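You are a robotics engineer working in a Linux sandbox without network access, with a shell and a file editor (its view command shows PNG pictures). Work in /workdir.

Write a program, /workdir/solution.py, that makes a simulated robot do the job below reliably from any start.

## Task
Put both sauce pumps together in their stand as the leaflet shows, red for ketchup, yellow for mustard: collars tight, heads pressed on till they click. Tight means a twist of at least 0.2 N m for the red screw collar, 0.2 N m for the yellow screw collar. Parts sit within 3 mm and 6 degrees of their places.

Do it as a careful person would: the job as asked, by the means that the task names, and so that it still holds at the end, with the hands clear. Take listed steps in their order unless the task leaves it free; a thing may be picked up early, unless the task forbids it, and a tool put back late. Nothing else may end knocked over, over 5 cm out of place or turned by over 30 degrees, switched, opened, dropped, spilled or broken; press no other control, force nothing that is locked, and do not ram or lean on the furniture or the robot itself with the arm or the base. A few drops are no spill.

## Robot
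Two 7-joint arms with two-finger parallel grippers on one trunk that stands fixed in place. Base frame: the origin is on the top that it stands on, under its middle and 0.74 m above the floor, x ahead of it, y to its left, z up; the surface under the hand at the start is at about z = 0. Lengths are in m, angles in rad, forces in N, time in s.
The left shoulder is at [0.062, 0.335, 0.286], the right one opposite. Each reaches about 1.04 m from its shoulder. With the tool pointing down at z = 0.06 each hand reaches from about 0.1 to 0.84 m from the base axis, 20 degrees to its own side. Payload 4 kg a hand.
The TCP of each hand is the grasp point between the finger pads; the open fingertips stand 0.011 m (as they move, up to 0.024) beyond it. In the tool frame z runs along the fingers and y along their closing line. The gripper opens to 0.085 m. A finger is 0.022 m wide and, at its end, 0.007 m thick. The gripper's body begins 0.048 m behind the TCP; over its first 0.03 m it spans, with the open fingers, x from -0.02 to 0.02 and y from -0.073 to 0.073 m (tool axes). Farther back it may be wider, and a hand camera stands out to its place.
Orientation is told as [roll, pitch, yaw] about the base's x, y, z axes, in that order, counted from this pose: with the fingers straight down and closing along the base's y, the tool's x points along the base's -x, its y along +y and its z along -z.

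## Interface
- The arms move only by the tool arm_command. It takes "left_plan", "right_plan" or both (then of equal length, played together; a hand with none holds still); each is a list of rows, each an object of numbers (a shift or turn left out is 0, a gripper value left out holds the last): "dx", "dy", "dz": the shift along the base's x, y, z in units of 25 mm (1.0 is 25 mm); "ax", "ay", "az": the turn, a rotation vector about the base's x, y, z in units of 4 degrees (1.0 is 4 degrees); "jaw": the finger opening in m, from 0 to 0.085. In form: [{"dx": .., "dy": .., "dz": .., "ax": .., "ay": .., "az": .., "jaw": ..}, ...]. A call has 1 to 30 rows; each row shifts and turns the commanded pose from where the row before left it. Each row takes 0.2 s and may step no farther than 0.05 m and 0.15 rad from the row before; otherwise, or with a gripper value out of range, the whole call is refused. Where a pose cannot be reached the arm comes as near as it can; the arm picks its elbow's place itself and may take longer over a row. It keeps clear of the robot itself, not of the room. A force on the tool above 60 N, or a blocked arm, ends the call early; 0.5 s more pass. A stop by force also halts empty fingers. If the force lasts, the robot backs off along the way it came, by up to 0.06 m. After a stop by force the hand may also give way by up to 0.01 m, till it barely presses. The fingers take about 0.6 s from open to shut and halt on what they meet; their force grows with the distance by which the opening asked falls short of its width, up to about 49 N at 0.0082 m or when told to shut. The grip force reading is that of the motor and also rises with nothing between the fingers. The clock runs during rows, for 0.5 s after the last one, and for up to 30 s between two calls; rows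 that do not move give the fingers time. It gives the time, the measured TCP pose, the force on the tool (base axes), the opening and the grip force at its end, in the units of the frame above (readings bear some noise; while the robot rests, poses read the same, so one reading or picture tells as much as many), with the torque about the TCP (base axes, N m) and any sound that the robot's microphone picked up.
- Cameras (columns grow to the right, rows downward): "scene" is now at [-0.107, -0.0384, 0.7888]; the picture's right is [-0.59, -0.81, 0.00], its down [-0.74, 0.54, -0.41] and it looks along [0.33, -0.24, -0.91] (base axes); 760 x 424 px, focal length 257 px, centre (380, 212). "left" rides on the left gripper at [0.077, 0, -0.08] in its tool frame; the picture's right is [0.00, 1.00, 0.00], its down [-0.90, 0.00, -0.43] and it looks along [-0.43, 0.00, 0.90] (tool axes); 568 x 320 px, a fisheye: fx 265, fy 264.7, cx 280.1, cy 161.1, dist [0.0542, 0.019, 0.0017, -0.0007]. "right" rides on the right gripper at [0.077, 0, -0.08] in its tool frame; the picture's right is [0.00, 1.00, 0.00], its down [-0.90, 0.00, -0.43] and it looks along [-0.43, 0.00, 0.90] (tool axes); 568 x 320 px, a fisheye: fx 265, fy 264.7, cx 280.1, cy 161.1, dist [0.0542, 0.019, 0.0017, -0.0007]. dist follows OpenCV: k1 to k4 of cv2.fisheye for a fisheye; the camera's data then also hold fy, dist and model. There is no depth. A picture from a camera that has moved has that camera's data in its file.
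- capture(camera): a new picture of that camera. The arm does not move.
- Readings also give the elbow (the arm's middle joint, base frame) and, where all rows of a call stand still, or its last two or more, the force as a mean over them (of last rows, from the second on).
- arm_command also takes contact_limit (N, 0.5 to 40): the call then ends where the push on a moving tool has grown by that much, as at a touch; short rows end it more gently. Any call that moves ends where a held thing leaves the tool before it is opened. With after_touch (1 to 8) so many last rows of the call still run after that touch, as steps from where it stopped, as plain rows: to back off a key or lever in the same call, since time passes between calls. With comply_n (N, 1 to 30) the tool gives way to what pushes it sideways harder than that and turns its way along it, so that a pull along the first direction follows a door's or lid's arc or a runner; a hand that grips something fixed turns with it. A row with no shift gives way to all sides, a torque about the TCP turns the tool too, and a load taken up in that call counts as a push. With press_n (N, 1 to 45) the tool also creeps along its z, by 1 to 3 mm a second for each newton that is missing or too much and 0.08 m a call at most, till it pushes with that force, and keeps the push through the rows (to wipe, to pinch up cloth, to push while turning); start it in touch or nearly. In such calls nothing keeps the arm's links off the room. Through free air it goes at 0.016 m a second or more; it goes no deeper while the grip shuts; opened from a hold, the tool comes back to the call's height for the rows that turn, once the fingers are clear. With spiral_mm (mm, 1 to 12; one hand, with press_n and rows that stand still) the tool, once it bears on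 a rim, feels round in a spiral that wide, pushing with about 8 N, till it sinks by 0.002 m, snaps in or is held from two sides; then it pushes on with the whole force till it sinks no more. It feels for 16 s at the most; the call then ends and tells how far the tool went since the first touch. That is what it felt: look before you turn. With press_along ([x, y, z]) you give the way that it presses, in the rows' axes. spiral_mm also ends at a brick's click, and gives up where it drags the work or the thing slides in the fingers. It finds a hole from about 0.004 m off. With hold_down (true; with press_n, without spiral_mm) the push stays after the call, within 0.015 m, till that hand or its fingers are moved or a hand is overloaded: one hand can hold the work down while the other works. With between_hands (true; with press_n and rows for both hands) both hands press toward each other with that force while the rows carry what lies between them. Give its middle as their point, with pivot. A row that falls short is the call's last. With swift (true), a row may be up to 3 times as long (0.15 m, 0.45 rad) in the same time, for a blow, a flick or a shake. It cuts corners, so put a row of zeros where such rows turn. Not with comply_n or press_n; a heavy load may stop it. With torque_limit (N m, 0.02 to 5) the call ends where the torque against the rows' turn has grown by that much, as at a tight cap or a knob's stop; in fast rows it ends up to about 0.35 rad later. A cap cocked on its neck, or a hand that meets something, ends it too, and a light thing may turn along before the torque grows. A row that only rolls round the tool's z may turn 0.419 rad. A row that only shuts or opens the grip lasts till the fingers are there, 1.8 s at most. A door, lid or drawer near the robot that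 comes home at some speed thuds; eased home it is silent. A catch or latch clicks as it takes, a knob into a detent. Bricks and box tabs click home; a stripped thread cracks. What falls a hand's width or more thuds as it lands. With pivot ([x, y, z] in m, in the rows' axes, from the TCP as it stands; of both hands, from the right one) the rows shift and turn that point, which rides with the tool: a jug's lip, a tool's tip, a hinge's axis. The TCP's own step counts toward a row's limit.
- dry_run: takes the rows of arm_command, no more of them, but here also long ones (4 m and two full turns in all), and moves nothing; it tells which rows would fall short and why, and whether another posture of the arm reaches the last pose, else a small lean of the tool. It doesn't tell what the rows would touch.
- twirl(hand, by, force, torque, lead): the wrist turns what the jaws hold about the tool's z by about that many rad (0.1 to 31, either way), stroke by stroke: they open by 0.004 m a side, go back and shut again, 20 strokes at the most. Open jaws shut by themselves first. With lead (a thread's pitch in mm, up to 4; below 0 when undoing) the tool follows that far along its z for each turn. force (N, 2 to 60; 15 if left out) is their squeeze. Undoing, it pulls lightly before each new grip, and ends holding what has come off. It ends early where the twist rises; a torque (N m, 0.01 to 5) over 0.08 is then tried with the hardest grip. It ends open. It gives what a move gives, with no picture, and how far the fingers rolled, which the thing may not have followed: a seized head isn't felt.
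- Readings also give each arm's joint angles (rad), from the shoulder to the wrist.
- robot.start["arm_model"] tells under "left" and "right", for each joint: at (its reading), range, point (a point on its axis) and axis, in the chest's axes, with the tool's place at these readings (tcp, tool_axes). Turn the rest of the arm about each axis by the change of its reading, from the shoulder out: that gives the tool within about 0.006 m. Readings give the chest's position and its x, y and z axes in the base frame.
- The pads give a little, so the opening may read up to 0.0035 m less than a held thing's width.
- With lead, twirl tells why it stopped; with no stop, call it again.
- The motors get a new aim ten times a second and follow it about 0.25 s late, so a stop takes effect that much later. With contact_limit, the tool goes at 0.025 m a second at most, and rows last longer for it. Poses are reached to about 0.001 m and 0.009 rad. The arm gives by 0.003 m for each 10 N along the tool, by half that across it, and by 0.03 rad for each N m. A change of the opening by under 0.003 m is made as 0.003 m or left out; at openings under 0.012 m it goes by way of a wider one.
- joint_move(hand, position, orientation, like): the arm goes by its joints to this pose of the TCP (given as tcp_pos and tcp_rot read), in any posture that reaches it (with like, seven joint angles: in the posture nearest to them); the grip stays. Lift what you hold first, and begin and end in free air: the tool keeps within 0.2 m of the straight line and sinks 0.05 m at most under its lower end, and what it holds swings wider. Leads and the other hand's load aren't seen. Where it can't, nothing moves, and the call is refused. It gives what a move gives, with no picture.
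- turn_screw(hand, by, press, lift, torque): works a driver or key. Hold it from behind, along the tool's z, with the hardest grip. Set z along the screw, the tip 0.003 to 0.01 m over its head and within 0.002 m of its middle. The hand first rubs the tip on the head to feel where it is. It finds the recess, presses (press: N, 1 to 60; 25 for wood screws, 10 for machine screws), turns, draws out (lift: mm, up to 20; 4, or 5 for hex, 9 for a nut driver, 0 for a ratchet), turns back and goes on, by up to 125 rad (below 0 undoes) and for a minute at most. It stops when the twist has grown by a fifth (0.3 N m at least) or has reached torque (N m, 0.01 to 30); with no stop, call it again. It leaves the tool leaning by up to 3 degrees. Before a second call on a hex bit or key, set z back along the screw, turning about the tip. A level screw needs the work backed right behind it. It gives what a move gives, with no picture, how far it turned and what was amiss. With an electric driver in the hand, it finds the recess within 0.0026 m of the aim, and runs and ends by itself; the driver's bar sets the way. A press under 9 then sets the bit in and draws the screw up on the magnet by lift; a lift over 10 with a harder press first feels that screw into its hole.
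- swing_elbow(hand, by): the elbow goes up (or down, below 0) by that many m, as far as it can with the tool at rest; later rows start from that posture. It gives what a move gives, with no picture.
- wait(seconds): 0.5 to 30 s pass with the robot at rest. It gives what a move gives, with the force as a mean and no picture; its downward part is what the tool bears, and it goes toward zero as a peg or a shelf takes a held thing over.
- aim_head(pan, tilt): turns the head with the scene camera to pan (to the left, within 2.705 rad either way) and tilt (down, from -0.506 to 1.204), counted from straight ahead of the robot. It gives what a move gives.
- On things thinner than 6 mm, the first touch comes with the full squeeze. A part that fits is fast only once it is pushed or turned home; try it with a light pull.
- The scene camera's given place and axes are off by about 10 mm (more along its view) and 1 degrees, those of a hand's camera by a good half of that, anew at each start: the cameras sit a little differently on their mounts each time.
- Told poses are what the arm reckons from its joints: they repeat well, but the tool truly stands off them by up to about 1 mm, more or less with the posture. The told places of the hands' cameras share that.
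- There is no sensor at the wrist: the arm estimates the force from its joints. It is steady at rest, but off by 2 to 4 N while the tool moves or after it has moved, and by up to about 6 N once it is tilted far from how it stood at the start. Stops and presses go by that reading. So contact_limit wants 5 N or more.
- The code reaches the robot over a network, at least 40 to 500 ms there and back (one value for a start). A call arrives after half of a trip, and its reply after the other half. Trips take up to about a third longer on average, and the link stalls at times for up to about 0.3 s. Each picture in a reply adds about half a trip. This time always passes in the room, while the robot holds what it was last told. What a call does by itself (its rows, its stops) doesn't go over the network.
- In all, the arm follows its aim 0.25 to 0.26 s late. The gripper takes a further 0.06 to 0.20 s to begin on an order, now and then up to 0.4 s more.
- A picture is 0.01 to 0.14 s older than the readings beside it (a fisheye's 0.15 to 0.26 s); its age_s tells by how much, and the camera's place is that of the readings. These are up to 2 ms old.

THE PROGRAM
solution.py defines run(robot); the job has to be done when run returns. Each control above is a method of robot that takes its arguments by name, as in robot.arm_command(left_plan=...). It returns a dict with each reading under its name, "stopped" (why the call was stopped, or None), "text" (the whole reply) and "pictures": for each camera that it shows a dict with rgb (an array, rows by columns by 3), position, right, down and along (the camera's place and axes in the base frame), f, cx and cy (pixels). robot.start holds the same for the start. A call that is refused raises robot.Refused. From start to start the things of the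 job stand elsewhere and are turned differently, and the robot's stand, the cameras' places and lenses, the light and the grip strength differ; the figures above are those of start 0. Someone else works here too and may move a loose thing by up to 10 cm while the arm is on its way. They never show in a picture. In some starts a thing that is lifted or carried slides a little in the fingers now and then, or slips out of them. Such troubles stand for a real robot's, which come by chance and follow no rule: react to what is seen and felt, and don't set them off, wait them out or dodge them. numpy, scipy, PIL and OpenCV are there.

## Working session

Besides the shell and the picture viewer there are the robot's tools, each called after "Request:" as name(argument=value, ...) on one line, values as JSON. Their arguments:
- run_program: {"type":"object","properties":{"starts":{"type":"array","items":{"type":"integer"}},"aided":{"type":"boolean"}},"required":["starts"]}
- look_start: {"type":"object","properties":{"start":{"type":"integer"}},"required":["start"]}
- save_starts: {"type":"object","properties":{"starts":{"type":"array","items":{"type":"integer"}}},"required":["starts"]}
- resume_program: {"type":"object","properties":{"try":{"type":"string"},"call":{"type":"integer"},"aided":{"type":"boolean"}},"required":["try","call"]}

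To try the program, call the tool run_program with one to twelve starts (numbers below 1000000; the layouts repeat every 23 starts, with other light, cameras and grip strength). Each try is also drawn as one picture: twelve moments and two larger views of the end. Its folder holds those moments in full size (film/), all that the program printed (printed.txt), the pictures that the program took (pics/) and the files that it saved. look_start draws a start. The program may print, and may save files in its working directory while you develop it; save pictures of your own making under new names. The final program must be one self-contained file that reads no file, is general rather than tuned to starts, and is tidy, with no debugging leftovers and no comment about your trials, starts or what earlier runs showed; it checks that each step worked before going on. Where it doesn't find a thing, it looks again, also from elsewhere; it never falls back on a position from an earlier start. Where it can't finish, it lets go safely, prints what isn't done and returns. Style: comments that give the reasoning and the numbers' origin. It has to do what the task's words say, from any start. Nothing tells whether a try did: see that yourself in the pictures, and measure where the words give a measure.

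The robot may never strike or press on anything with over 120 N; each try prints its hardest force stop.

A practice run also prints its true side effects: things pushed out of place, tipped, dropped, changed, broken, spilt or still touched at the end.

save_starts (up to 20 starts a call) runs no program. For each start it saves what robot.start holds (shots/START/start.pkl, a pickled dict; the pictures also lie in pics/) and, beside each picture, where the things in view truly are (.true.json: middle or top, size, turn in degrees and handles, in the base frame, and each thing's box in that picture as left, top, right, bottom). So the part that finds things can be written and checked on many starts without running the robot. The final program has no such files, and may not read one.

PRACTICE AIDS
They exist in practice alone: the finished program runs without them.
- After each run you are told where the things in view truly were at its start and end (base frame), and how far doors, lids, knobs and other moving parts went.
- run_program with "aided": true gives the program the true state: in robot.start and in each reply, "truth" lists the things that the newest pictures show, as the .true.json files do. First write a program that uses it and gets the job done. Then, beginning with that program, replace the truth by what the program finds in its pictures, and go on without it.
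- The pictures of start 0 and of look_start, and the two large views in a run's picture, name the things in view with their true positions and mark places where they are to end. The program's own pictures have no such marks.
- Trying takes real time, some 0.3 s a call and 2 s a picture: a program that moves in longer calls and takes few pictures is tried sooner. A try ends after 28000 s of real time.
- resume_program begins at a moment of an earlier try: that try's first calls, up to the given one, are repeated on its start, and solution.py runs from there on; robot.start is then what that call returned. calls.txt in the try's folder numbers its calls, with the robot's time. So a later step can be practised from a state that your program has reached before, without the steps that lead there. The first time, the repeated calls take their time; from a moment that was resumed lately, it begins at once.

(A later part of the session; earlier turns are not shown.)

```bash
cd /workdir && cat src/60_hand.py src/65_plan.py
```

```text
# ---------------------------------------------------------------- moving

TRAVEL_ROOM = 0.02  # kept round the arm and its load on free moves
BLIND_HEIGHT = 0.28  # the leaflet's easel, the tallest thing on the counter, is 0.265 m high


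class Trouble(Exception):
    """Something didn't go as planned; the caller looks again and tries anew."""


class Cell:
    """The robot and what it knows of its surroundings."""

    def __init__(self, robot):
        self.robot, self.readings, self.heard = robot, robot.start, ""
        self.things = []
        self.floor = BLIND_HEIGHT  # nothing goes lower till the counter has been surveyed
        self.hands = [Hand(self, name) for name in HANDS]
        self.setbacks, self.rng = 0, np.random.default_rng(0)

    def waver(self, n):
        """Random costs that grow with the setbacks in a step, so that what has failed is tried another way."""
        return self.rng.uniform(0, min(3 * self.setbacks, 12), n)

    def call(self, name, **arguments):
        try:
            reply = getattr(self.robot, name)(**arguments)
        except self.robot.Refused as refusal:
            raise Trouble(f"{name} was refused: {refusal}") from None
        if "left_tcp_pos" in reply:
            self.readings = reply
        self.heard += str(reply.get("heard", ""))
        return reply

    def photograph(self, camera):
        self.call("wait", seconds=0.6)  # the arm settles, and a fisheye's picture is up to 0.26 s old
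        bulk = []
        for hand in self.hands:
            bulk += [carried(gripper(hand.gap), hand.pose.p[None], hand.pose.R[None])[0],
                     hand.arm.link_balls(hand.joints)[0, :None if hand.camera is not camera else -4],
                     [[*hand.arm.shoulder[:2], z, 0.048] for z in np.arange(0.04, 0.3, 0.03)]]
        return View(self.call("capture", camera=camera.name)["pictures"][camera.name], camera, np.vstack(bulk))


class Hand:
    """One arm with its gripper and camera."""

    def __init__(self, cell, name):
        self.cell, self.name, self.arm = cell, name, Arm(cell.readings, name)
        self.camera = Camera(name)
        self.aim = self.pose  # rows count from the commanded pose, which is not told
        self.load, self.hold, self.width = None, None, 0.0  # the thing in the fingers, its pose in the tool frame
        self.parked = False
        self.base = Thing(Kind("base", [cylinder(96, 0, 340)]), Pose(self.arm.shoulder * [1, 1, 0]))

    # ---- readings

    def read(self, key):
        return np.array(self.cell.readings[f"{self.name}_{key}"])

    @property
    def pose(self):
        return Pose(self.read("tcp_pos"), Rotation.from_euler("xyz", self.read("tcp_rot")).as_matrix() @ TOOL_DOWN)

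    @property
    def joints(self):
        return self.read("joint angles")

    @property
    def gap(self):
        return float(self.read("finger_gap").clip(0, OPEN))

    @property
    def other(self):
        return self.cell.hands[self.cell.hands[0] is self]

    def remoteness(self, point):
        """How ill this hand suits for looking at a point, in metres; an arm that is out already is nearer."""
        return np.linalg.norm(self.arm.shoulder - point) + 0.15 * self.parked

    def look(self):
        return self.cell.photograph(self.camera)

    # ---- room

    def bulk(self, q):
        """The arm in this posture as an obstacle for the other one."""
        p, _, joints, _ = self.arm.forward(q)
        knots = np.vstack([joints[0, [1, 3, 5]], p]) / MM
        return Thing(Kind("arm", [rod(width, a - 30 * unit(b - a), b + 30 * unit(b - a))
                                  for width, a, b in zip((140, 130, 220), knots, knots[1:])]))

    def obstacles(self):
        return [MAST, self.other.base, self.other.bulk(self.other.joints), *self.cell.things]

    def tool_balls(self):
        """The gripper and its load as spheres in the tool frame."""
        return np.vstack([gripper(self.gap), *([self.load.at(self.hold).balls] if self.load else [])])

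    def room(self, q, balls, obstacles, floor=None):
        """For each posture the room round the links and round these spheres, which ride with the tool."""
        p, R, joints, _ = self.arm.forward(q)
        links, tool = self.arm.link_balls(q)[:, 3:], carried(balls, p, R)
        floor = self.cell.floor if floor is None else floor
        room = clearance(np.hstack([links[:, 9:], tool]), [self.base, *obstacles], floor)
        room = np.minimum(room, clearance(links[:, :9], obstacles))
        shoulder, upper_arm = joints[:, 1:2], joints[:, 3:4] - joints[:, 1:2]
        offset = tool[..., :3] - shoulder
        share = ((offset * upper_arm).sum(-1) / (upper_arm ** 2).sum(-1)).clip(0, 1)
        to_upper_arm = np.linalg.norm(offset - share[..., None] * upper_arm, axis=-1) - tool[..., 3] - 0.07
        return np.minimum(room, to_upper_arm.min(1))

    # ---- free moves, by the joints

    def route(self, goal):
        """Postures that lead to the goal along clear straight lines in joint space: direct, or by way of higher ones."""
        start, balls, obstacles = self.joints, self.tool_balls(), self.obstacles()
        ends = np.array([start, goal])
        ends_p, ends_room = self.arm.forward(ends)[0], self.room(ends, balls, obstacles)

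        def clear(a, b):
            path = np.linspace(a, b, int(np.abs(b - a).max() / 0.03) + 2)
            # An end that is tight itself asks for less, but the room has to grow away from it.
            away = np.linalg.norm(self.arm.forward(path)[0][:, None] - ends_p, axis=2)
            needed = np.minimum((ends_room - 0.003 + 0.1 * away).min(1), TRAVEL_ROOM)
            return (self.room(path, balls, obstacles) >= needed).all()

        def shifted(q, by):
            pose = self.arm.pose(q)
            return self.arm.solve(pose.p[None] + by, pose.R[None], q[None], 6)[0][0]

        def detours():
            yield []
            for up in (0.05, 0.1, 0.18, 0.28):
                a, b = shifted(start, up * EZ), shifted(goal, up * EZ)
                yield from ([a], [b], [shifted((start + goal) / 2, up * EZ)], [a, b])
            # Two trees of clear ways grow from the ends till they meet.
            rng, trees = np.random.default_rng(0), ([[start]], [[goal]])
            for k in range(1500):
                mine, theirs = trees[k % 2], trees[1 - k % 2]
                aim = (start + rng.random() * (goal - start) + rng.normal(0, 0.6, 7)).clip(self.arm.low, self.arm.high)
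                way = min(mine, key=lambda way: np.linalg.norm(way[-1] - aim))
                q = way[-1] + (aim - way[-1]) * min(1, rng.uniform(0.1, 0.7) / np.abs(aim - way[-1]).max())
                if clear(way[-1], q):
                    mine.append(way + [q])
                    rest = min(theirs, key=lambda way: np.linalg.norm(way[-1] - q))
                    if clear(q, rest[-1]):
                        yield (way + [q] + rest[::-1])[::-1 if k % 2 else 1][1:-1]

        for vias in detours():
            knots = [start, *vias, goal]
            if all(clear(a, b) for a, b in zip(knots, knots[1:])):
                for k in range(len(knots) - 2, 0, -1):
                    if clear(knots[k - 1], knots[k + 1]):
                        del knots[k]
                return [q for a, b in zip(knots, knots[1:]) for q in self._legs(a, b)]
        raise Trouble(f"no clear way for the {self.name} arm")

    def _legs(self, a, b):
        """Split a line till joint_move has no reason to leave it: it wants 0.2 m of bow and 0.05 m of sag at most."""
        p = self.arm.forward(np.linspace(a, b, 11))[0]
        bow = np.linalg.norm(p - np.linspace(p[0], p[-1], 11), axis=1).max()
        if bow < 0.14 and p[:, 2].min() > p[[0, -1], 2].min() - 0.03:
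            return [b]
        return self._legs(a, (a + b) / 2) + self._legs((a + b) / 2, b)

    def travel(self, goal, pose=None):
        """Go to a posture; `pose` is the exact pose that it stands for."""
        legs, splits = self.route(goal), 0
        self.parked = False
        while legs:
            aim = pose if pose is not None and len(legs) == 1 else self.arm.pose(legs[0])
            try:
                reply = self.cell.call("joint_move", hand=self.name, position=aim.p.tolist(), like=legs[0].tolist(),
                                       orientation=roll_pitch_yaw(aim.R @ TOOL_DOWN))
            except Trouble:  # the robot finds no way of its own for so long a leg
                if splits == 3:
                    self.cell.setbacks += 1
                    raise
                legs, splits = [(self.joints + legs[0]) / 2, *legs], splits + 1
                continue
            self.aim = self.pose if reply["stopped"] else aim
            self.check_load()
            if reply["stopped"]:
                raise Trouble(f"the {self.name} arm was stopped: {reply['stopped']}")
            del legs[0]

    def best_of(self, poses, extra_costs):
        """Of these poses the one that is cheapest to reach with room round it, as (posture, pose)."""
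        extra_costs = extra_costs + self.cell.waver(len(poses))
        spanned = [i for i, pose in enumerate(poses) if self.arm.spans(pose)]
        options = [(cost + extra_costs[i], i, q)
                   for i, found in zip(spanned, self.arm.postures([poses[i] for i in spanned], self.joints, 6))
                   for cost, q in found]
        balls, obstacles = self.tool_balls(), self.obstacles()
        for _, i, q in sorted(options, key=lambda option: option[0]):
            if self.room(q[None], balls, obstacles)[0] >= TRAVEL_ROOM:
                return q, poses[i]
        raise Trouble(f"the {self.name} arm reaches none of the poses")

    def parking(self):
        """A posture high up and turned out to the arm's own side, out of the other arm's way."""
        if self.parked:
            return self.joints
        heading = np.sign(self.arm.shoulder[1]) * 55 * DEG
        spot = self.arm.shoulder + turn(heading * EZ) @ [0.42, 0, 0.16]
        poses = [Pose(spot, turn(heading * EZ) @ turn(-lean * EY) @ turn(yaw * EZ) @ TOOL_DOWN)
                 for lean in (0, 30 * DEG) for yaw in np.arange(8) * 45 * DEG]
        return min((option for found in self.arm.postures(poses, self.joints, 6) for option in found),
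                   key=lambda option: option[0])[1]

    def park(self):
        if not self.parked:
            self.travel(self.parking())
            self.parked = True

    # ---- straight moves and the fingers

    def rows(self, rows, **guard):
        reply = self.cell.call("arm_command", **{f"{self.name}_plan": rows}, **guard)
        self.check_load()
        return reply

    def dropped(self):
        return self.gap < max(self.width - 0.004, self.width / 2)

    def check_load(self):
        if self.load and self.dropped():
            raise Trouble(f"the {self.load} slipped out of the fingers")

    def glide(self, pose, speed=0.1, jaw=None, **guard):
        """A straight move. Returns whether it got to its end; a stop that no guard asked for is trouble."""
        start = self.aim
        far, angle = start.apart(pose)
        n = min(int(max(far / (0.2 * speed), angle / 0.1)) + 1, 30)  # a row lasts 0.2 s
        step = np.r_[(pose.p - start.p) / 0.025, turn_vector(pose.R @ start.R.T) / (4 * DEG)] / n
        rows = [dict(zip(("dx", "dy", "dz", "ax", "ay", "az"), step.tolist()))] * n
        self.aim = pose
        stopped = self.rows(rows + ([] if jaw is None else [{"jaw": float(jaw)}]), **guard)["stopped"]
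        if stopped:  # the command then lies on the line, as far along as the tool got
            self.aim = start.towards(pose, (self.pose.p - start.p) @ (pose.p - start.p) / max(far, MM) ** 2)
            if not guard:
                raise Trouble(f"the {self.name} arm was stopped: {stopped}")
        return not stopped

    def push(self, force, **feeling):
        """Creep straight down till the tool pushes with this force."""
        self.rows([{}] * 3, press_n=force, press_along=[0, 0, -1], **feeling)
        self.aim = self.pose

    def line_up(self, point, play=0.0):
        """Sideways, till the tool is within `play` of the upright line through a point."""
        way = (point - self.pose.p) * [1, 1, 0]
        if np.linalg.norm(way) > play + 0.0006:
            self.glide(self.aim.shifted(way - play * unit(way)), 0.01)

    def settle(self, pose):
        """Make up for what the arm falls short by: its aims lie on a grid of 1 mm, and its joints stick."""
        self.glide(pose, 0.03)
        for _ in range(2):
            error = pose.p - self.pose.p
            if np.hypot(*error[:2]) > 0.0006:
                self.glide(self.aim.shifted(0.8 * error * [1, 1, 0]))

    def jaw(self, gap):
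        if gap == 0 or abs(gap - self.gap) > 0.002:
            self.rows([{"jaw": float(min(gap, OPEN))}])


def camera_pose(target, direction, distance, roll=0.0):
    """The tool pose whose camera looks at the target along `direction`. At roll 0 it rides on the far side."""
    level = unit(direction * [1, 1, 0])
    down = turn(roll * direction) @ unit(np.cross(direction, np.cross(-level - EZ, direction)))
    return Pose(target - distance * direction, np.transpose([np.cross(down, direction), down, direction])) \
        @ CAMERA.inverse()


def slant(heading, off_vertical):
    """A direction that points down, leaning toward a heading."""
    return turn(heading * EZ) @ [np.sin(off_vertical), 0, -np.cos(off_vertical)]


# ---------------------------------------------------------------- grips, places, and the choice among them

FINGER_ROOM = 0.0014  # the least room round a finger; the ball's tee leaves little more
TAKING = ((0.020, 0), (0.009, 4))  # how much wider than a part the fingers come down, and what that costs
LETTING_GO = 0.009
BLOCKER_COST = 100  # costs are about seconds, and clearing a thing away takes a minute and has its risks


class Grip:
    """The tool's pose in a part's frame, and the width between the pads."""

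    def __init__(self, tool, width, cost=0.0):
        self.tool, self.width, self.cost = tool, width, cost


def side_grips(kind, width, band, heights, headings=(0,), spots=(0,), cost=0):
    """The ways to close the pads on the band of a part between two heights; in mm and degrees.

    The tool leans about its closing line; `heights` are those of the pads' lowest corner, `spots` lie along y.
    """
    line, part = np.outer(np.arange(band[0] + 0.5, band[1]), EZ), Thing(kind)
    for lean, (k, height), beyond in itertools.product(range(-90, 91, 15), enumerate(heights), (7, 4, 0, -3)):
        tips = Pose((-np.sign(lean) * beyond, 0, height + 11 * abs(np.sin(lean * DEG))), turn(lean * DEG * EY) @ TOOL_DOWN)
        across, _, behind = tips.local(line).T
        touch = ((np.abs(across) < 9) & (behind < -2) & (behind > -35)).sum()  # a pad is 22 by 37 mm
        if touch < min(len(line), 3) or beyond and not lean:
            continue
        price = cost + 1.5 * k + 0.12 * abs(lean) + 0.0018 * lean ** 2 + 0.05 * abs(beyond)
        price += 6 * max(1 - touch / min(len(line), 12), 0)
        tcp = Pose(tips.p * MM - fingertip(width * MM) * tips.axis, tips.R)
        for heading, spot in itertools.product(headings, spots):
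            tool = Pose.flat(0, spot * MM, 0, heading * DEG) @ tcp
            if clearance(carried(gripper((width + 6) * MM), tool.p[None], tool.R[None]), [part], -1)[0] > FINGER_ROOM:
                yield Grip(tool, width * MM, price + 0.1 * abs(spot))


@functools.cache
def grips(kind):
    """All grips on a kind of part, the best first. The widths are what the fingers read."""
    ways = {JAR: [(58, (60, 100), (70, 82), (90,), (0, -25, 25)),
                  (2.5, (80, 100), (85,), (0,), (-53.8, 53.8), 12)],  # by an end wall, where the sides are out of reach
            LID: [(35.6, (10, 25), (12,), range(0, 180, 15))],
            BARREL: [(33.5, (110, 113), (104, 98))],
            BALL: [(12, (3, 9), (1, 2))],
            SPRING: [(17.6, (0, 40), (28, 22))],
            PLUNGER: [(10.5, (11, 66), (45, 35, 28))],
            COLLAR: [(44.5, (0, 18), (5, 9)), (18.5, (18, 24), (19.3,), (0,), (0,), 12)],  # or by its boss, in a bay
            HEAD: [(35.5, (25, 30), (12, 18), range(0, 360, 15))]}
    return sorted((grip for way in ways[kind] for grip in side_grips(kind, *way)), key=lambda grip: grip.cost)


def equivalents(pose, kind):
    """The poses in which a thing of this kind looks the same. A round one that lies has its y level in the first."""
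    n, first = (kind.symmetry, 0) if kind.symmetry else (18, np.arctan2(pose.R[2, 1], pose.R[2, 0]))
    poses = [pose @ Pose(R=turn((first + 2 * np.pi * k / n) * EZ)) for k in range(n)]
    if kind is SPRING and pose.tilt > 45 * DEG:  # its ends are alike
        poses += [pose @ Pose(kind.height * EZ, TOOL_DOWN) for pose in poses]
    return poses


class Place:
    """Where a part goes: upright, `depth` below a point of its host, the mouth. In mm and degrees.

    A part's `skirt` passes the mouth before anything can touch. The part may be let go up to `drop` above its place,
    by a tool that leans by up to `lean`. A push fit is pressed home with `push`, in N.
    """

    def __init__(self, host, mouth, depth, skirt=0, drop=0, lean=90, push=0, yaw=None):
        self.host, self.mouth, self.depth, self.skirt = host, np.multiply(mouth, MM), depth * MM, skirt * MM
        self.drop, self.lean, self.push, self.yaw = drop * MM, lean * DEG, push, yaw

    @property
    def pose(self):
        upright = Pose.flat(*self.host.pose.p, self.host.pose.yaw)
        return Pose.flat(*upright(self.mouth) - (self.depth + self.skirt) * EZ,
                         upright.yaw if self.yaw is None else self.yaw)

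    @property
    def aside(self):
        """How far the mouth of a leaning host lies beside the place."""
        return (self.host.pose(self.mouth) - self.pose.p) * [1, 1, 0]

    def pose_near(self, pose, kind):
        """Of the equivalent poses in this place, the one that is least turned from a given one."""
        twist = (self.pose.inverse() @ pose).yaw
        if kind.symmetry:
            twist = round(twist * kind.symmetry / (2 * np.pi)) * 2 * np.pi / kind.symmetry
        return self.pose @ Pose(R=turn(twist * EZ))


class Visit:
    """A way straight down to a tool pose and up again, to take a part or to leave it."""

    def __init__(self, part, grip, tool, opening, cost, place=None, drop=0.0):
        self.part, self.grip, self.tool, self.opening = part, grip, tool, opening
        self.cost, self.place, self.drop = cost, place, drop
        self.hand = self.top = self.posture = None
        self.blockers, self.seconds = [], 0.0


class Planner:
    """Chooses hand and grip for one part. `loose` things may be cleared out of the way; all others stay."""

    def __init__(self, cell, part, loose, imagined=()):
        self.cell, self.part = cell, part
        self.loose = [thing for thing in loose if thing is not part]
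        self.fixed = [thing for thing in [*cell.things, *imagined] if thing is not part and thing not in loose]
        self.robot = {hand: [MAST, hand.other.base, hand.other.bulk(hand.other.parking())] for hand in cell.hands}

    def _crowding(self, tools, part, grip, opening):
        """For each tool pose, what it costs to have the fingers there, open and shut; infinite if they can't be."""
        p, R = np.array([tool.p for tool in tools]), np.array([tool.R for tool in tools])
        opened, shut = (carried(gripper(gap), p, R) for gap in (opening, grip.width))
        both = np.hstack([opened, shut])
        fixed = np.minimum(clearance(both, self.fixed, 0, 0.01), clearance(opened, [part], 0, 0.01))
        loose = clearance(both, self.loose, -1, 0.012)
        beside = clearance(both, [thing for thing in self.fixed if thing.kind in (STAND, LEAFLET)], -1, 0.008)
        cost = 600 * (0.012 - loose.clip(0)) + 600 * (0.008 - beside) + BLOCKER_COST * (loose < 0.003)
        return np.where(fixed > FINGER_ROOM, cost + self.cell.waver(len(tools)), np.inf)

    def _usable(self, pose, grip, lean):
        tools = [turned @ grip.tool for turned in equivalents(pose, self.part.kind)]
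        return [tool for tool in tools if -tool.axis[2] > np.cos(lean + 5 * DEG)
                and any(hand.arm.spans(tool) for hand in self.cell.hands)]

    def takings(self, grip):
        """The ways to take the part with a grip, as far as the gripper alone decides."""
        tools, visits = self._usable(self.part.pose, grip, 75 * DEG), []
        for margin, price in TAKING if tools else ():
            opening = min(grip.width + margin, OPEN)
            visits += [Visit(self.part, grip, tool, opening, cost + price + 20 * (1 + tool.axis[2]))
                       for tool, cost in zip(tools, self._crowding(tools, self.part, grip, opening)) if cost < np.inf]
        return visits

    def leavings(self, grip, places):
        """Likewise to leave it, from the least height at which the fingers have room."""
        visits, opening = [], grip.width + LETTING_GO
        for place in places:
            tools, part = self._usable(place.pose, grip, place.lean), self.part.at(place.pose)
            for drop in np.arange(0, place.drop + MM / 2, MM) if tools else ():
                raised = [tool.shifted(drop * EZ) for tool in tools]
                if place.drop and self._crowding(raised[:1], part, grip, opening)[0] == np.inf:
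                    continue
                visits += [Visit(part, grip, tool, opening, cost, place, drop)
                           for tool, cost in zip(raised, self._crowding(raised, part, grip, opening)) if cost < np.inf]
                break
        return visits

    def _complete(self, hand, visit, posture):
        """The visit with the arm's way up from this posture, and what stands in that way; None if there is none."""
        grip, tool = visit.grip, visit.tool
        load = self.part.at(grip.tool.inverse()).balls
        fingers = np.vstack([gripper(visit.opening), gripper(grip.width)])
        rises = np.arange(0, 0.3, 0.01)
        p, R = tool.p + np.outer(rises, EZ), np.tile(tool.R, (len(rises), 1, 1))
        everything = carried(np.vstack([gripper(OPEN), fingers, load]), p, R)
        free = clearance(everything, self.fixed + self.loose, self.cell.floor, 0.03) > TRAVEL_ROOM + 0.002
        free &= clearance(carried(fingers, p, R), [visit.part], 0, 0.03) > TRAVEL_ROOM
        free &= rises > (visit.place.depth - visit.drop + 0.025 if visit.place else 0)
        n = free.argmax() + 1
        path = hand.arm.follow(posture, [Pose(p[n - 1], tool.R)]) if free.any() else None
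        to_robot = -1 if path is None else hand.room(path, fingers, self.robot[hand], -1).min()
        if to_robot < 0.008:
            return None
        column = carried(fingers, p[:n], R[:n])
        if min(clearance(column, self.fixed).min(), clearance(column[:, :len(fingers) // 2], [visit.part]).min()) < FINGER_ROOM:
            return None
        links = hand.arm.link_balls(path)[:, 3:]
        if clearance(links, self.fixed).min() < 0.01:
            return None
        swept = np.hstack([column, carried(load, p[:n], R[:n])])[0 if visit.place else 1:]
        done = copy.copy(visit)
        done.hand, done.top, done.posture = hand, Pose(p[n - 1], tool.R), path[-1]
        done.blockers = [thing for thing in self.loose if min(clearance(links, [thing], -1).min() - 0.007,
                                                              clearance(column, [thing], -1).min(),
                                                              clearance(swept, [thing], -1).min() + 0.002) < 0.003]
        done.cost = visit.cost % BLOCKER_COST + BLOCKER_COST * len(done.blockers) + 300 * max(0.04 - to_robot, 0)
        return done

    def best_visit(self, hand, visits, near, limit=np.inf):
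        """The visit that is best for a hand that comes from the posture `near`."""
        visits = sorted((visit for visit in visits if visit.cost < limit and hand.arm.spans(visit.tool)),
                        key=lambda visit: visit.cost)[:36]
        found = hand.arm.postures([visit.tool for visit in visits], near, 8)
        options = [(visit.cost + seconds, seconds, visit, q) for visit, some in zip(visits, found) for seconds, q in some]
        best = None
        for total, seconds, visit, q in sorted(options, key=lambda option: option[0])[:25]:
            if best and total >= best.cost + best.seconds:
                break
            done = self._complete(hand, visit, q)
            if done and (not best or done.cost + seconds < best.cost + best.seconds):
                best, done.seconds = done, seconds
        return best

    def can_take(self):
        return any(self.best_visit(hand, takings, hand.joints)
                   for grip in grips(self.part.kind) for takings in [self.takings(grip)] for hand in self.cell.hands)

    def transfer(self, places):
        """The best pair of visits that takes the part to one of the places; None if there is none."""
        options = [(grip.cost + min(visit.cost for visit in takings), grip, takings)
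                   for grip in grips(self.part.kind)
                   if any(-grip.tool.axis[2] > np.cos(place.lean + DEG) for place in places)
                   for takings in [self.takings(grip)] if takings]
        best, best_total, limit = None, np.inf, np.inf
        for cost, grip, takings in sorted(options, key=lambda option: option[0]):
            if cost > limit:
                break
            leavings = self.leavings(grip, places)
            if cost + min((visit.cost for visit in leavings), default=np.inf) >= limit:
                continue
            for hand in self.cell.hands:
                take = self.best_visit(hand, takings, hand.joints, limit - grip.cost)
                leave = take and self.best_visit(hand, leavings, take.posture, limit - grip.cost - take.cost)
                if leave:
                    cost = grip.cost + take.cost + leave.cost
                    total = cost + 0.5 * (take.seconds + leave.seconds + 8 * (not hand.other.parked))
                    if total < best_total:
                        best, best_total, limit = (take, leave), total, min(limit, cost + 2)
        return best
```

```bash
cd /workdir && cat src/70_counter.py src/55_find.py
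```

```text
# ---------------------------------------------------------------- keeping track of what is on the counter

REACH = np.array([(-0.1, -0.8), (1.2, 0.8)])  # the corners of what the two arms can reach
TRAVEL_HEIGHT = 0.125  # over the tallest loose part: a barrel that stands on a board
MOUNT_SPREAD = np.r_[5 * MM, 5 * MM, 10 * MM, [0.6 * DEG] * 3]  # how far a hand camera sits off its told pose
FOUND, FAINT = 0.3, 0.15  # the share of its edges that bears a thing out, and the share that is worth a closer look
# The survey's pictures, from 0.43 m up: (heading from the shoulder toward the other arm, distance, slant).
SWEEP = ((-24, 0.72, 15), (3, 0.8, 20), (27, 0.82, 20), (50, 0.68, 15), (70, 0.42, 12),
         (40, 0.36, 3), (5, 0.36, 3), (-35, 0.36, 3))
# Large things are looked for first, so that their edges aren't taken for small ones.
SEARCH_ORDER = (("leaflet",), ("stand", "board", "jar", "lid"), ("head", "barrel"), ("collar", "plunger"),
                ("spring", "ball"))


class Counter:
    """Finds the things. Each is either in cell.things, in a hand, or in `lost` with its last pose as a hint."""

    def __init__(self, cell):
        self.cell, self.sweeps = cell, 0
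        self.lost = [Thing(LEAFLET), Thing(STAND)]
        for sauce in SAUCES:
            self.lost += [Thing(BOARDS[0], None, "blue"), Thing(JAR), Thing(BARREL), Thing(BALL),
                          Thing(SPRING, None, "wire"), *(Thing(kind, None, sauce) for kind in (LID, PLUNGER, COLLAR, HEAD))]
        self.hinted = []  # the lost things that have not yet been looked for round their hints
        self.mirages = []  # (kind, point) where a closer look showed nothing
        self.footprints = []  # points on which things have been seen to stand
        self.touched = set()  # what the fingers have closed on, or tried to

    def others(self, *things):
        return [thing for thing in self.cell.things if thing not in things]

    def lose(self, thing):
        self.cell.things = self.others(thing)
        self.lost.append(thing)
        self.hinted.append(thing)

    # ---- taking pictures

    def sweep(self):
        """Pictures of the whole counter from both hands; each sweep from a little elsewhere."""
        views, shift = [], (0, 11, -9, 5)[self.sweeps % 4]
        self.sweeps += 1
        for hand in self.cell.hands:
            hand.other.park()
            for heading, distance, lean in SWEEP:
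                heading = -np.sign(hand.arm.shoulder[1]) * (heading + shift) * DEG
                target = hand.arm.shoulder * [1, 1, 0] + turn(heading * EZ) @ EX * distance
                changes = np.array(list(itertools.product((0, 10, -10), (0, -20, 20))))
                poses = [camera_pose(target, slant(heading, angle), 0.43 / np.cos(angle), roll)
                         for angle, roll in (changes + (lean, 0)) * DEG]
                with contextlib.suppress(Trouble):  # the pictures overlap, so one may be left out
                    hand.travel(*hand.best_of(poses, np.abs(changes) @ (0.6, 0.25)))
                    views.append(hand.look())
        return views

    def look_round(self, hand, point, count, distance=0.26, slants=(35, 20), seen=(), subject=()):
        """Pictures of a point from directions well apart, till there are `count` with those already seen."""
        hand.other.park()
        views, hiding = list(seen), [thing for thing in self.others(*subject) if thing.distance(point) > 0.005]
        directions = [(slant(heading * DEG, lean * DEG), 2 * k)
                      for k, lean in enumerate(slants) for heading in range(0, 360, 30)]
        directions = [(direction, cost + 50 * any(thing.crossed(point, point - distance * direction) > 0
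                                                  for thing in [MAST, *hiding])) for direction, cost in directions]
        for _ in range(count + 3):
            if len(views) >= count:
                break
            options = []
            for direction, cost in directions:
                nearest = min((np.arccos(direction @ unit(point - view.pose.p) - 1e-9) for view in views), default=1)
                if nearest > 0.5 * slants[0] * DEG:
                    poses = [camera_pose(point, direction, distance, roll * DEG) for roll in range(0, 360, 60)]
                    options += [(pose, cost + 4 * pose.axis[2] - 12 * min(nearest, 0.75)) for pose in poses]
            with contextlib.suppress(Trouble):
                hand.travel(*hand.best_of([pose for pose, _ in options], [cost for _, cost in options]))
                views.append(hand.look())
        return views

    # ---- finding

    def calibrate(self, views):
        """A first correction of both hand cameras, from the things that their colours give away."""
        cameras = [hand.camera for hand in self.cell.hands]
        for camera in cameras:
            balance(camera, views)
        for view in views:
            view.develop()
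        leaflet = Chart(views, *REACH, [MAST], 0.006).guesses(Thing(LEAFLET), Pose(), 1)
        chart = Chart(views, *REACH, [MAST, *leaflet], 0.006)
        marks = chart.guesses(Thing(Kind("plate", BOARDS[0].solids[:1], 2), None, "blue"), Pose(), 2)
        marks += [guess for sauce in SAUCES for guess in chart.guesses(Thing(LID, None, sauce), Pose(), 1)]
        self.refine(marks, spread(10, 0.1, 0.1, 8), views, leaflet, (12, 8, 6, 4, 3, 2), MOUNT_SPREAD)

    def refine(self, things, slack, views, others, reaches, mount_slack):
        fit([([thing], slack) for thing in things], views, others, reaches,
            {hand.camera: mount_slack for hand in self.cell.hands})
        for view in views:
            view.develop()

    def gather(self, views, low, high, follow_up=True):
        """Look for the lost things in these views of a patch of the counter. Faint signs of them become hints."""
        for names in SEARCH_ORDER:
            wanted = [thing for thing in self.lost if thing.kind.name in names]
            chart = wanted and Chart(views, low, high, [MAST, *self.cell.things])
            for name in sorted({str(thing) for thing in wanted}, key=lambda name: (names.index(name.split()[-1]), name)):
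                alike, known = [thing for thing in wanted if str(thing) == name], [MAST, *self.cell.things]
                # A steel ball mirrors the board, so it hardly shows; but it is kept on the board's tee.
                likely = tees(known) if name == "ball" and not set(alike) <= self.touched else ()
                found = [(share, seen) for share, seen in identify(chart, alike[0], known, len(alike) + 1, likely)
                         if not any(kind is seen.kind and np.linalg.norm(seen.middle - point) < 0.015 and share < 0.5
                                    for kind, point in self.mirages)]
                for share, seen in found[:len(alike)]:
                    thing = min(alike, key=lambda thing: np.linalg.norm(thing.middle - seen.middle))
                    alike.remove(thing)
                    if share >= FOUND:
                        thing.kind, thing.pose = seen.kind, seen.pose
                        self.lost.remove(thing)
                        self.cell.things.append(thing)
                        self.footprints.append(thing.skin[thing.skin[:, 2] < 0.02])
                    elif share >= FAINT and follow_up:
                        thing.pose = seen.pose
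                        self.hinted.append(thing)

    def survey(self):
        """Find all things, and with them how the cameras truly sit. Returns the stand."""
        for hand in self.cell.hands:
            hand.glide(hand.aim.shifted(max(BLIND_HEIGHT + 0.05 - hand.pose.p[2], 0) * EZ))
        views = self.sweep()
        self.calibrate(views)
        self.gather(views, *REACH)
        if any(thing.kind.radius > 0.05 for thing in self.lost):  # only with these known can the hands go lower
            self.gather(self.sweep(), *REACH)
        stand = next((thing for thing in self.cell.things if thing.kind is STAND), None)
        if stand is None:
            raise Trouble("the stand was not found")
        self.cell.floor = TRAVEL_HEIGHT
        # Near pictures with the tool turned all ways tell a camera's shift from its tilt.
        for hand in self.cell.hands[::-1]:
            views += self.look_round(hand, stand.middle, 4, 0.27, subject=[stand])
        flat = [thing for thing in self.cell.things if thing.kind in (STAND, *BOARDS, JAR, LID) and thing.pose.tilt < DEG]
        self.refine(flat, spread(3, 0.1, 0.1, 2), views, self.others(*flat), (4, 3, 2, 1.5, 1.5), MOUNT_SPREAD / 2)
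        for thing in self.others(*flat):
            if thing.kind is not LEAFLET:
                thing.pose = measure(thing, views, self.others(thing), (3, 2, 1.5))[0].pose
        self.search_nearby()
        return stand

    def search_nearby(self):
        """Look round the places where things were lost; someone moves a thing by 0.1 m at most."""
        while self.hinted:
            thing, views = self.hinted[-1], []
            point = thing.middle * [1, 1, 0] + 0.02 * EZ
            for hand in sorted(self.cell.hands, key=lambda hand: hand.remoteness(point)):
                if thing in self.lost:
                    views += self.look_round(hand, point, 4, 0.33, (25, 38, 10))
                    self.gather(views, point - 0.21, point + 0.21, follow_up=False)
            if thing in self.lost:
                self.mirages.append((thing.kind, thing.middle))
            self.hinted.pop()

    def search_everywhere(self):
        self.gather(self.sweep(), *REACH)
        self.search_nearby()

    # ---- checking

    def review(self, thing, views):
        """Refit a loose thing to new pictures. Returns False if they speak against its being there."""
        fitted, share, n = measure(thing, views, self.others(thing))
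        before, n_before = support(thing, views, self.others(thing))
        if share >= max(FOUND, before - 0.1) and n >= 12:
            if thing.kind is SPRING:  # the ends of a coil are slanted, so one picture misplaces it by up to 3 mm
                return np.linalg.norm(fitted.middle - thing.middle) < 0.0045
            thing.pose = fitted.pose
        return max(share, before) >= FOUND or n_before < 12

    def strays(self, things, view):
        """Those of the things that a picture should show clearly, and doesn't."""
        scores = [(thing, *support(thing, [view], self.others(thing))) for thing in things]
        return [thing for thing, share, n in scores if n >= 30 and share < 0.2 and not self.review(thing, [view])]

    def free_spots(self, part, near):
        """Clear places on the counter, the nearest first. Between things there is sure to be counter."""
        things = self.others(part)
        points = np.mgrid[0.1:0.9:0.02, -0.6:0.6:0.02, 0:1].reshape(3, -1).T
        points = points[Delaunay(np.vstack(self.footprints)[:, :2]).find_simplex(points[:, :2]) >= 0]
        room = np.min([thing.distance(points + z * EZ) for thing in [MAST, *things] for z in (0.005, 0.05, 0.1)], 0)
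        room -= np.linalg.norm(part.kind.skin[:, :2], axis=1).max()
        stretch = np.min([np.abs(np.linalg.norm((points - hand.arm.shoulder)[:, :2], axis=1) - 0.48)
                          for hand in self.cell.hands], 0)
        cost = np.linalg.norm(points - near, axis=1) + 4 * (stretch - 0.15).clip(0) - 6 * room.clip(None, 0.055)
        spots = []
        for point in points[np.argsort(cost)][room[np.argsort(cost)] > 0.005]:
            if len(spots) < 4 and all(np.linalg.norm(point - other) > 0.07 for other in [part.middle * [1, 1, 0], *spots]):
                spots.append(point)
        return spots


# ---------------------------------------------------------------- finding things

GRID = 0.0025  # about one and a half pixels of a survey picture
TILE = 4  # the lens is worked out once for so many cells each way


def unexplained(view, known):
    """1 where a picture shows neither the robot nor the edges and colours of things already known."""
    mask = cv2.erode(view.free, np.ones((5, 5)), borderValue=0)
    for thing in filter(view.faces, known):
        for piece in [thing, *thing.marks]:
            for pixel in visible_edges(piece, view, ())[1].round().astype(int).tolist():
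                cv2.circle(mask, pixel, 3, 0, -1)
            if piece.colour in SAUCES or piece.kind in (LEAFLET, MAST.kind):
                for solid in piece.kind.solids:
                    points = piece.pose(solid.skin(0.02))
                    pixels = view.project(points[view.pose.local(points)[:, 2] > 0]).astype(np.int32)
                    if len(pixels):
                        cv2.fillConvexPoly(mask, cv2.convexHull(pixels), 0)
    return mask


def balance(camera, views):
    """Find the colour cast. The steel counter is grey; the floor and the paper are warmer, the boards few."""
    points = np.mgrid[0.1:0.7:0.01, -0.4:0.4:0.01, 0:1].reshape(3, -1).T
    pixels = [(view, view.project(points)) for view in views if view.camera is camera]
    rgb = np.vstack([sample(view.smooth, at[view.shows(at)]) for view, at in pixels])
    logs = np.log(rgb[(rgb.min(1) > 60) & (rgb.max(1) < 245) & has_colour(rgb, None)])
    logs -= logs.mean(1, keepdims=True)
    cool = np.argsort(logs[:, 2] - logs[:, 0])[int(0.55 * len(logs)):int(0.8 * len(logs))]
    camera.gains = camera.gains * np.exp(-np.median(logs[cool], axis=0))


class Chart:
    """What several views say about level planes over a patch of the counter.

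    A rim shows at the same place in all views only on the plane at its own height, so clutter at other
    heights (the floor, the leaflet's drawings) fades in the mean.
    """

    def __init__(self, views, low, high, known=(), blur=0.002):
        self.views, self.low, self.blur = views, np.array(low[:2]), blur
        self.shape = tuple(TILE * np.ceil((high[:2] - self.low) / GRID / TILE).astype(int)[::-1])
        self.masks, self.layers = [unexplained(view, known) for view in views], {}

    def _sight(self, view, mask, level):
        """The part of the grid that a view sees steeply enough, its pixels, and how far each counts."""
        height = view.pose.p[2] - level * MM
        corners = (view.pose.p[:2] - self.low + 1.6 * abs(height) * np.array([[-1], [1]])) / GRID / TILE
        (x0, y0), (x1, y1) = corners.clip([[0], [1]], np.array(self.shape[::-1]) // TILE - [[1], [0]]).astype(int)
        x1, y1 = max(x1, x0 + 1), max(y1, y0 + 1)
        cells = TILE * np.dstack(np.meshgrid(np.arange(x0, x1), np.arange(y0, y1))) + (TILE - 1) / 2
        points = np.insert(self.low + GRID * cells, 2, level * MM, axis=2)
        steep = height / np.linalg.norm(points - view.pose.p, axis=2)
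        coarse = np.dstack([view.project(points), (5 * (steep - 0.55)).clip(0, 1)]).astype(np.float32)
        fine = cv2.resize(coarse, None, fx=TILE, fy=TILE)
        pixels = np.ascontiguousarray(fine[..., :2])
        weight = fine[..., 2] * cv2.remap(mask, pixels, None, cv2.INTER_LINEAR)
        return np.s_[TILE * y0:TILE * y1, TILE * x0:TILE * x1], pixels, weight

    def layer(self, what, level):
        """The share of views with a colour at each place. "edges" gives their direction, as cos and sin of twice it."""
        if (what, level) not in self.layers:
            total, seen = np.zeros((2, *self.shape), np.float32), np.full(self.shape, 0.3, np.float32)
            for view, mask in zip(self.views, self.masks):
                part, pixels, weight = self._sight(view, mask, level)
                if what == "edges":
                    grey = cv2.remap(view.grey, pixels, None, cv2.INTER_LINEAR)
                    gx, gy = (cv2.Sobel(grey, -1, *order, scale=1 / 8) for order in ((1, 0), (0, 1)))
                    gain = weight / (gx * gx + gy * gy + 6 ** 2)  # a step of 12 grey levels counts half
                    values = gain * (gx * gx - gy * gy), gain * 2 * gx * gy
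                else:
                    values = [weight * cv2.remap(view.coloured(what), pixels, None, cv2.INTER_LINEAR)]
                for plane, value in zip(total, values):
                    plane[part] += value
                seen[part] += weight
            self.layers[what, level] = [cv2.GaussianBlur(plane / seen, (0, 0), self.blur / GRID)
                                        for plane in total[:1 + (what == "edges")]]
        return self.layers[what, level]

    def score(self, probes, yaw):
        """How well a shape, given by points on its rims, fits at each place in this yaw."""
        total, R = np.zeros(self.shape, np.float32), turn(yaw * EZ)
        for colour, point, normal in probes:
            (x, y, z), (nx, ny, _) = R @ point, R @ normal
            level = 4 * round(z / 0.004)
            if colour is None:
                terms = zip(self.layer("edges", level), (0, 0), (nx * nx - ny * ny, 2 * nx * ny))
            else:  # the colour is to be there inside the rim, and gone outside it
                side = 0.001 + 1.2 * self.blur
                terms = zip([self.layer(colour, level)[0]] * 2, (-side, side), (1, -1))
            for layer, side, weight in terms:
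                i, j = round((y + side * ny) / GRID), round((x + side * nx) / GRID)
                into, out_of = (np.s_[max(-s * i, 0):self.shape[0] - max(s * i, 0),
                                      max(-s * j, 0):self.shape[1] - max(s * j, 0)] for s in (1, -1))
                cv2.scaleAdd(layer[out_of], weight / len(probes), total[into], total[into])
        return total

    def guesses(self, thing, rest, count):
        """The best places for a thing in one of its rest poses."""
        kind, probes = thing.kind, rim_probes(thing.at(rest))
        repeats = kind.symmetry if rest.tilt == 0 else 1
        yaws = np.arange(0, 2 * np.pi / repeats, 2.5 * self.blur / min(kind.radius, 0.08)) if repeats else [0.0]
        best, best_yaw = np.zeros((2, *self.shape), np.float32)
        for yaw in yaws:
            score = self.score(probes, yaw)
            best_yaw[score > best], best = yaw, np.maximum(best, score)
        peaks = (best == ndimage.maximum_filter(best, int(kind.radius / GRID))) & (best > 0.35 * best.max())
        cells = np.argwhere(peaks)[np.argsort(-best[peaks])[:count]]
        return [thing.at(Pose.flat(*self.low + GRID * np.array([j, i]), 0, best_yaw[i, j]) @ rest) for i, j in cells]


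def rim_probes(thing, most=60):
    """Level edges as seen from straight above: (colour, point, outward normal)."""
    probes, eye = [], thing.middle + 10 * EZ + [0.01, 0.003, 0]
    for piece in thing.marks if thing.kind is LEAFLET else [thing]:
        found = [solid.edges(piece.pose.local(eye), 0.004) for solid in piece.kind.solids]
        points, tangents, normals, _ = map(np.concatenate, zip(*found))
        points, tangents, normals = piece.pose(points), tangents @ piece.pose.R.T, normals @ piece.pose.R.T
        normals = unit(normals * [1, 1, 0])
        keep = (np.abs(tangents[:, 2]) < 0.9) & (piece.crossed(points + 1e-4 * normals, eye) < 0.0004)
        if piece.colour in CHROMA:  # only the outline shows in a mask of the colour
            beside = points + 0.003 * normals
            keep &= (piece.crossed(beside, beside - 0.03 * EZ) == 0) & (piece.crossed(beside, eye) == 0)
        probes += [(piece.colour, point, normal) for point, normal in zip(points[keep], normals[keep])]
    return [probes[i] for i in np.unique(np.linspace(0, len(probes) - 1, most).round().astype(int))]


def ground(points, known):
    """The height of the plate or board under each point, or of the counter."""
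    height = np.zeros(len(points))
    for thing in known:
        if thing.kind in (STAND, *BOARDS):
            plate = thing.kind.solids[0]
            height[plate.distance(thing.pose.local(points) * [1, 1, 0]) <= 0] = plate.z1
    return height


def tees(known):
    return [Pose(board.pose(spot * MM)) for board, spot in on_boards(TEE, known)]


def overlap(thing, known):
    """How deep a thing would stick in the others; below 0, the gap to the nearest."""
    near = [other for other in known
            if np.linalg.norm(other.middle - thing.middle) < other.kind.radius + thing.kind.radius]
    return -min([min(a.distance(b.skin).min(), a.distance(b.pose(b.kind.core)).min() - 0.005)
                 for other in near for a, b in ((thing, other), (other, thing))], default=0.05)


def has_room(thing, known):
    """Whether a thing can be there at all. A collar's open skirt may hang over a plate's corner."""
    plates = [other for other in known if other.kind in (STAND, *BOARDS)]
    if any(other.kind is thing.kind and np.linalg.norm(other.middle - thing.middle) < thing.kind.solids[0].a
           for other in known):
        return False
    return overlap(thing, plates) < 0.008 and overlap(thing, [other for other in known if other not in plates]) < 0.004


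def settled(thing, known):
    """The thing in its nearest rest pose, on what lies under it."""
    def lean(rest):
        if thing.kind.symmetry == 0:
            return abs(thing.pose.tilt - rest.tilt)
        return np.arccos(np.clip(np.abs(rest.R[2, :2]) @ np.abs(thing.pose.R[2, :2]) + rest.R[2, 2] * thing.pose.R[2, 2], -1, 1))

    rest, up = min(thing.kind.rests, key=lean), thing.pose.R[2]
    sideways = unit(up * [1, 1, 0]) if thing.kind.symmetry == 0 else np.sign(up) * np.abs(unit(rest.R[2] * [1, 1, 0]))
    up = np.sin(rest.tilt) * sideways + np.cos(rest.tilt) * EZ
    pose = thing.pose.turned(turn_vector(turn_onto(thing.pose.R @ up, EZ)), thing.middle)
    skin = pose(thing.kind.skin)
    for tee in tees(known) if thing.kind is BALL else ():
        if np.linalg.norm((tee.p - pose.p)[:2]) < 0.007:
            return thing.at(pose.shifted((tee.p[2] - pose.p[2]) * EZ))
    return thing.at(pose.shifted(-(skin[:, 2] - ground(skin, known)).min() * EZ))


def measure(thing, views, known, reaches=(5, 4, 3, 2, 1.5)):
    """Fit a loose thing. It is taken to rest flat, unless the pictures clearly show it leaning on something.

    Returns the thing as fitted, the share of its edges that are borne out, and their number.
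    """
    views = [view for view in views if view.faces(thing)]
    flat, free = settled(thing, known), thing.at(thing.pose)
    fit([([flat], spread(5, 0.1, 0.1, 8))], views, known, reaches)
    options = [(flat, *support(flat, views, known))]
    if overlap(free, known) > -0.012:
        fit([([free], spread(5, 2, 8, 8))], views, known, reaches)
        far, angle = free.pose.apart(settled(free, known).pose)
        if (far > 0.005 or angle > 3 * DEG) and overlap(free, known) > -0.004:
            options.append((free, *support(free, views, known)))
    return max(options, key=lambda option: option[1] + 0.02 * (option[0] is flat))


def variants(guess, known):
    """A chart tells neither the ends of a long thing apart, nor whether a tall one leans on a bay's rim."""
    guess = settled(guess, known)
    yield guess
    if guess.kind in BOARDS:
        mirrored = Thing(BOARDS[guess.kind is BOARDS[0]], guess.pose, guess.colour)
        yield mirrored
        yield mirrored.at(guess.pose.turned(np.pi * EZ))
    if guess.kind in (STAND, *BOARDS) or guess.pose.tilt > 1 and guess.kind is not SPRING:
        yield guess.at(guess.pose.turned(np.pi * EZ, guess.middle))
    elif guess.kind in (BARREL, PLUNGER) and overlap(guess, [thing for thing in known if thing.kind is STAND]) > -0.01:
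        for heading in np.arange(6) * 60 * DEG:
            yield guess.at(guess.pose.turned(turn(heading * EZ) @ EX * 18 * DEG, guess.pose(guess.kind.height * EZ)))


def identify(chart, wanted, known, count=1, likely=()):
    """Things like the wanted one that aren't known yet, the best first, as (support, thing).

    At the `likely` poses a faint sign of it is enough.
    """
    rests = wanted.kind.rests + [Pose(0.008 * EZ)] * (wanted.kind is BARREL)  # a barrel may stand on a plate
    guesses = [(guess, 0) for rest in rests for guess in chart.guesses(wanted, rest, count + 2)]
    options = []
    for guess, bonus in guesses + [(wanted.at(pose), 0.25) for pose in likely]:
        for thing in variants(guess, known):
            if overlap(thing, known) < 0.009:
                thing, share, n = measure(thing, chart.views, known)
                options.append((share * n / (n + 10) + bonus, thing))
    found = []
    for share, thing in sorted(options, key=lambda option: -option[0]):
        if has_room(thing, [*known, *(other for _, other in found)]):
            found.append((share, thing))
    return found
```

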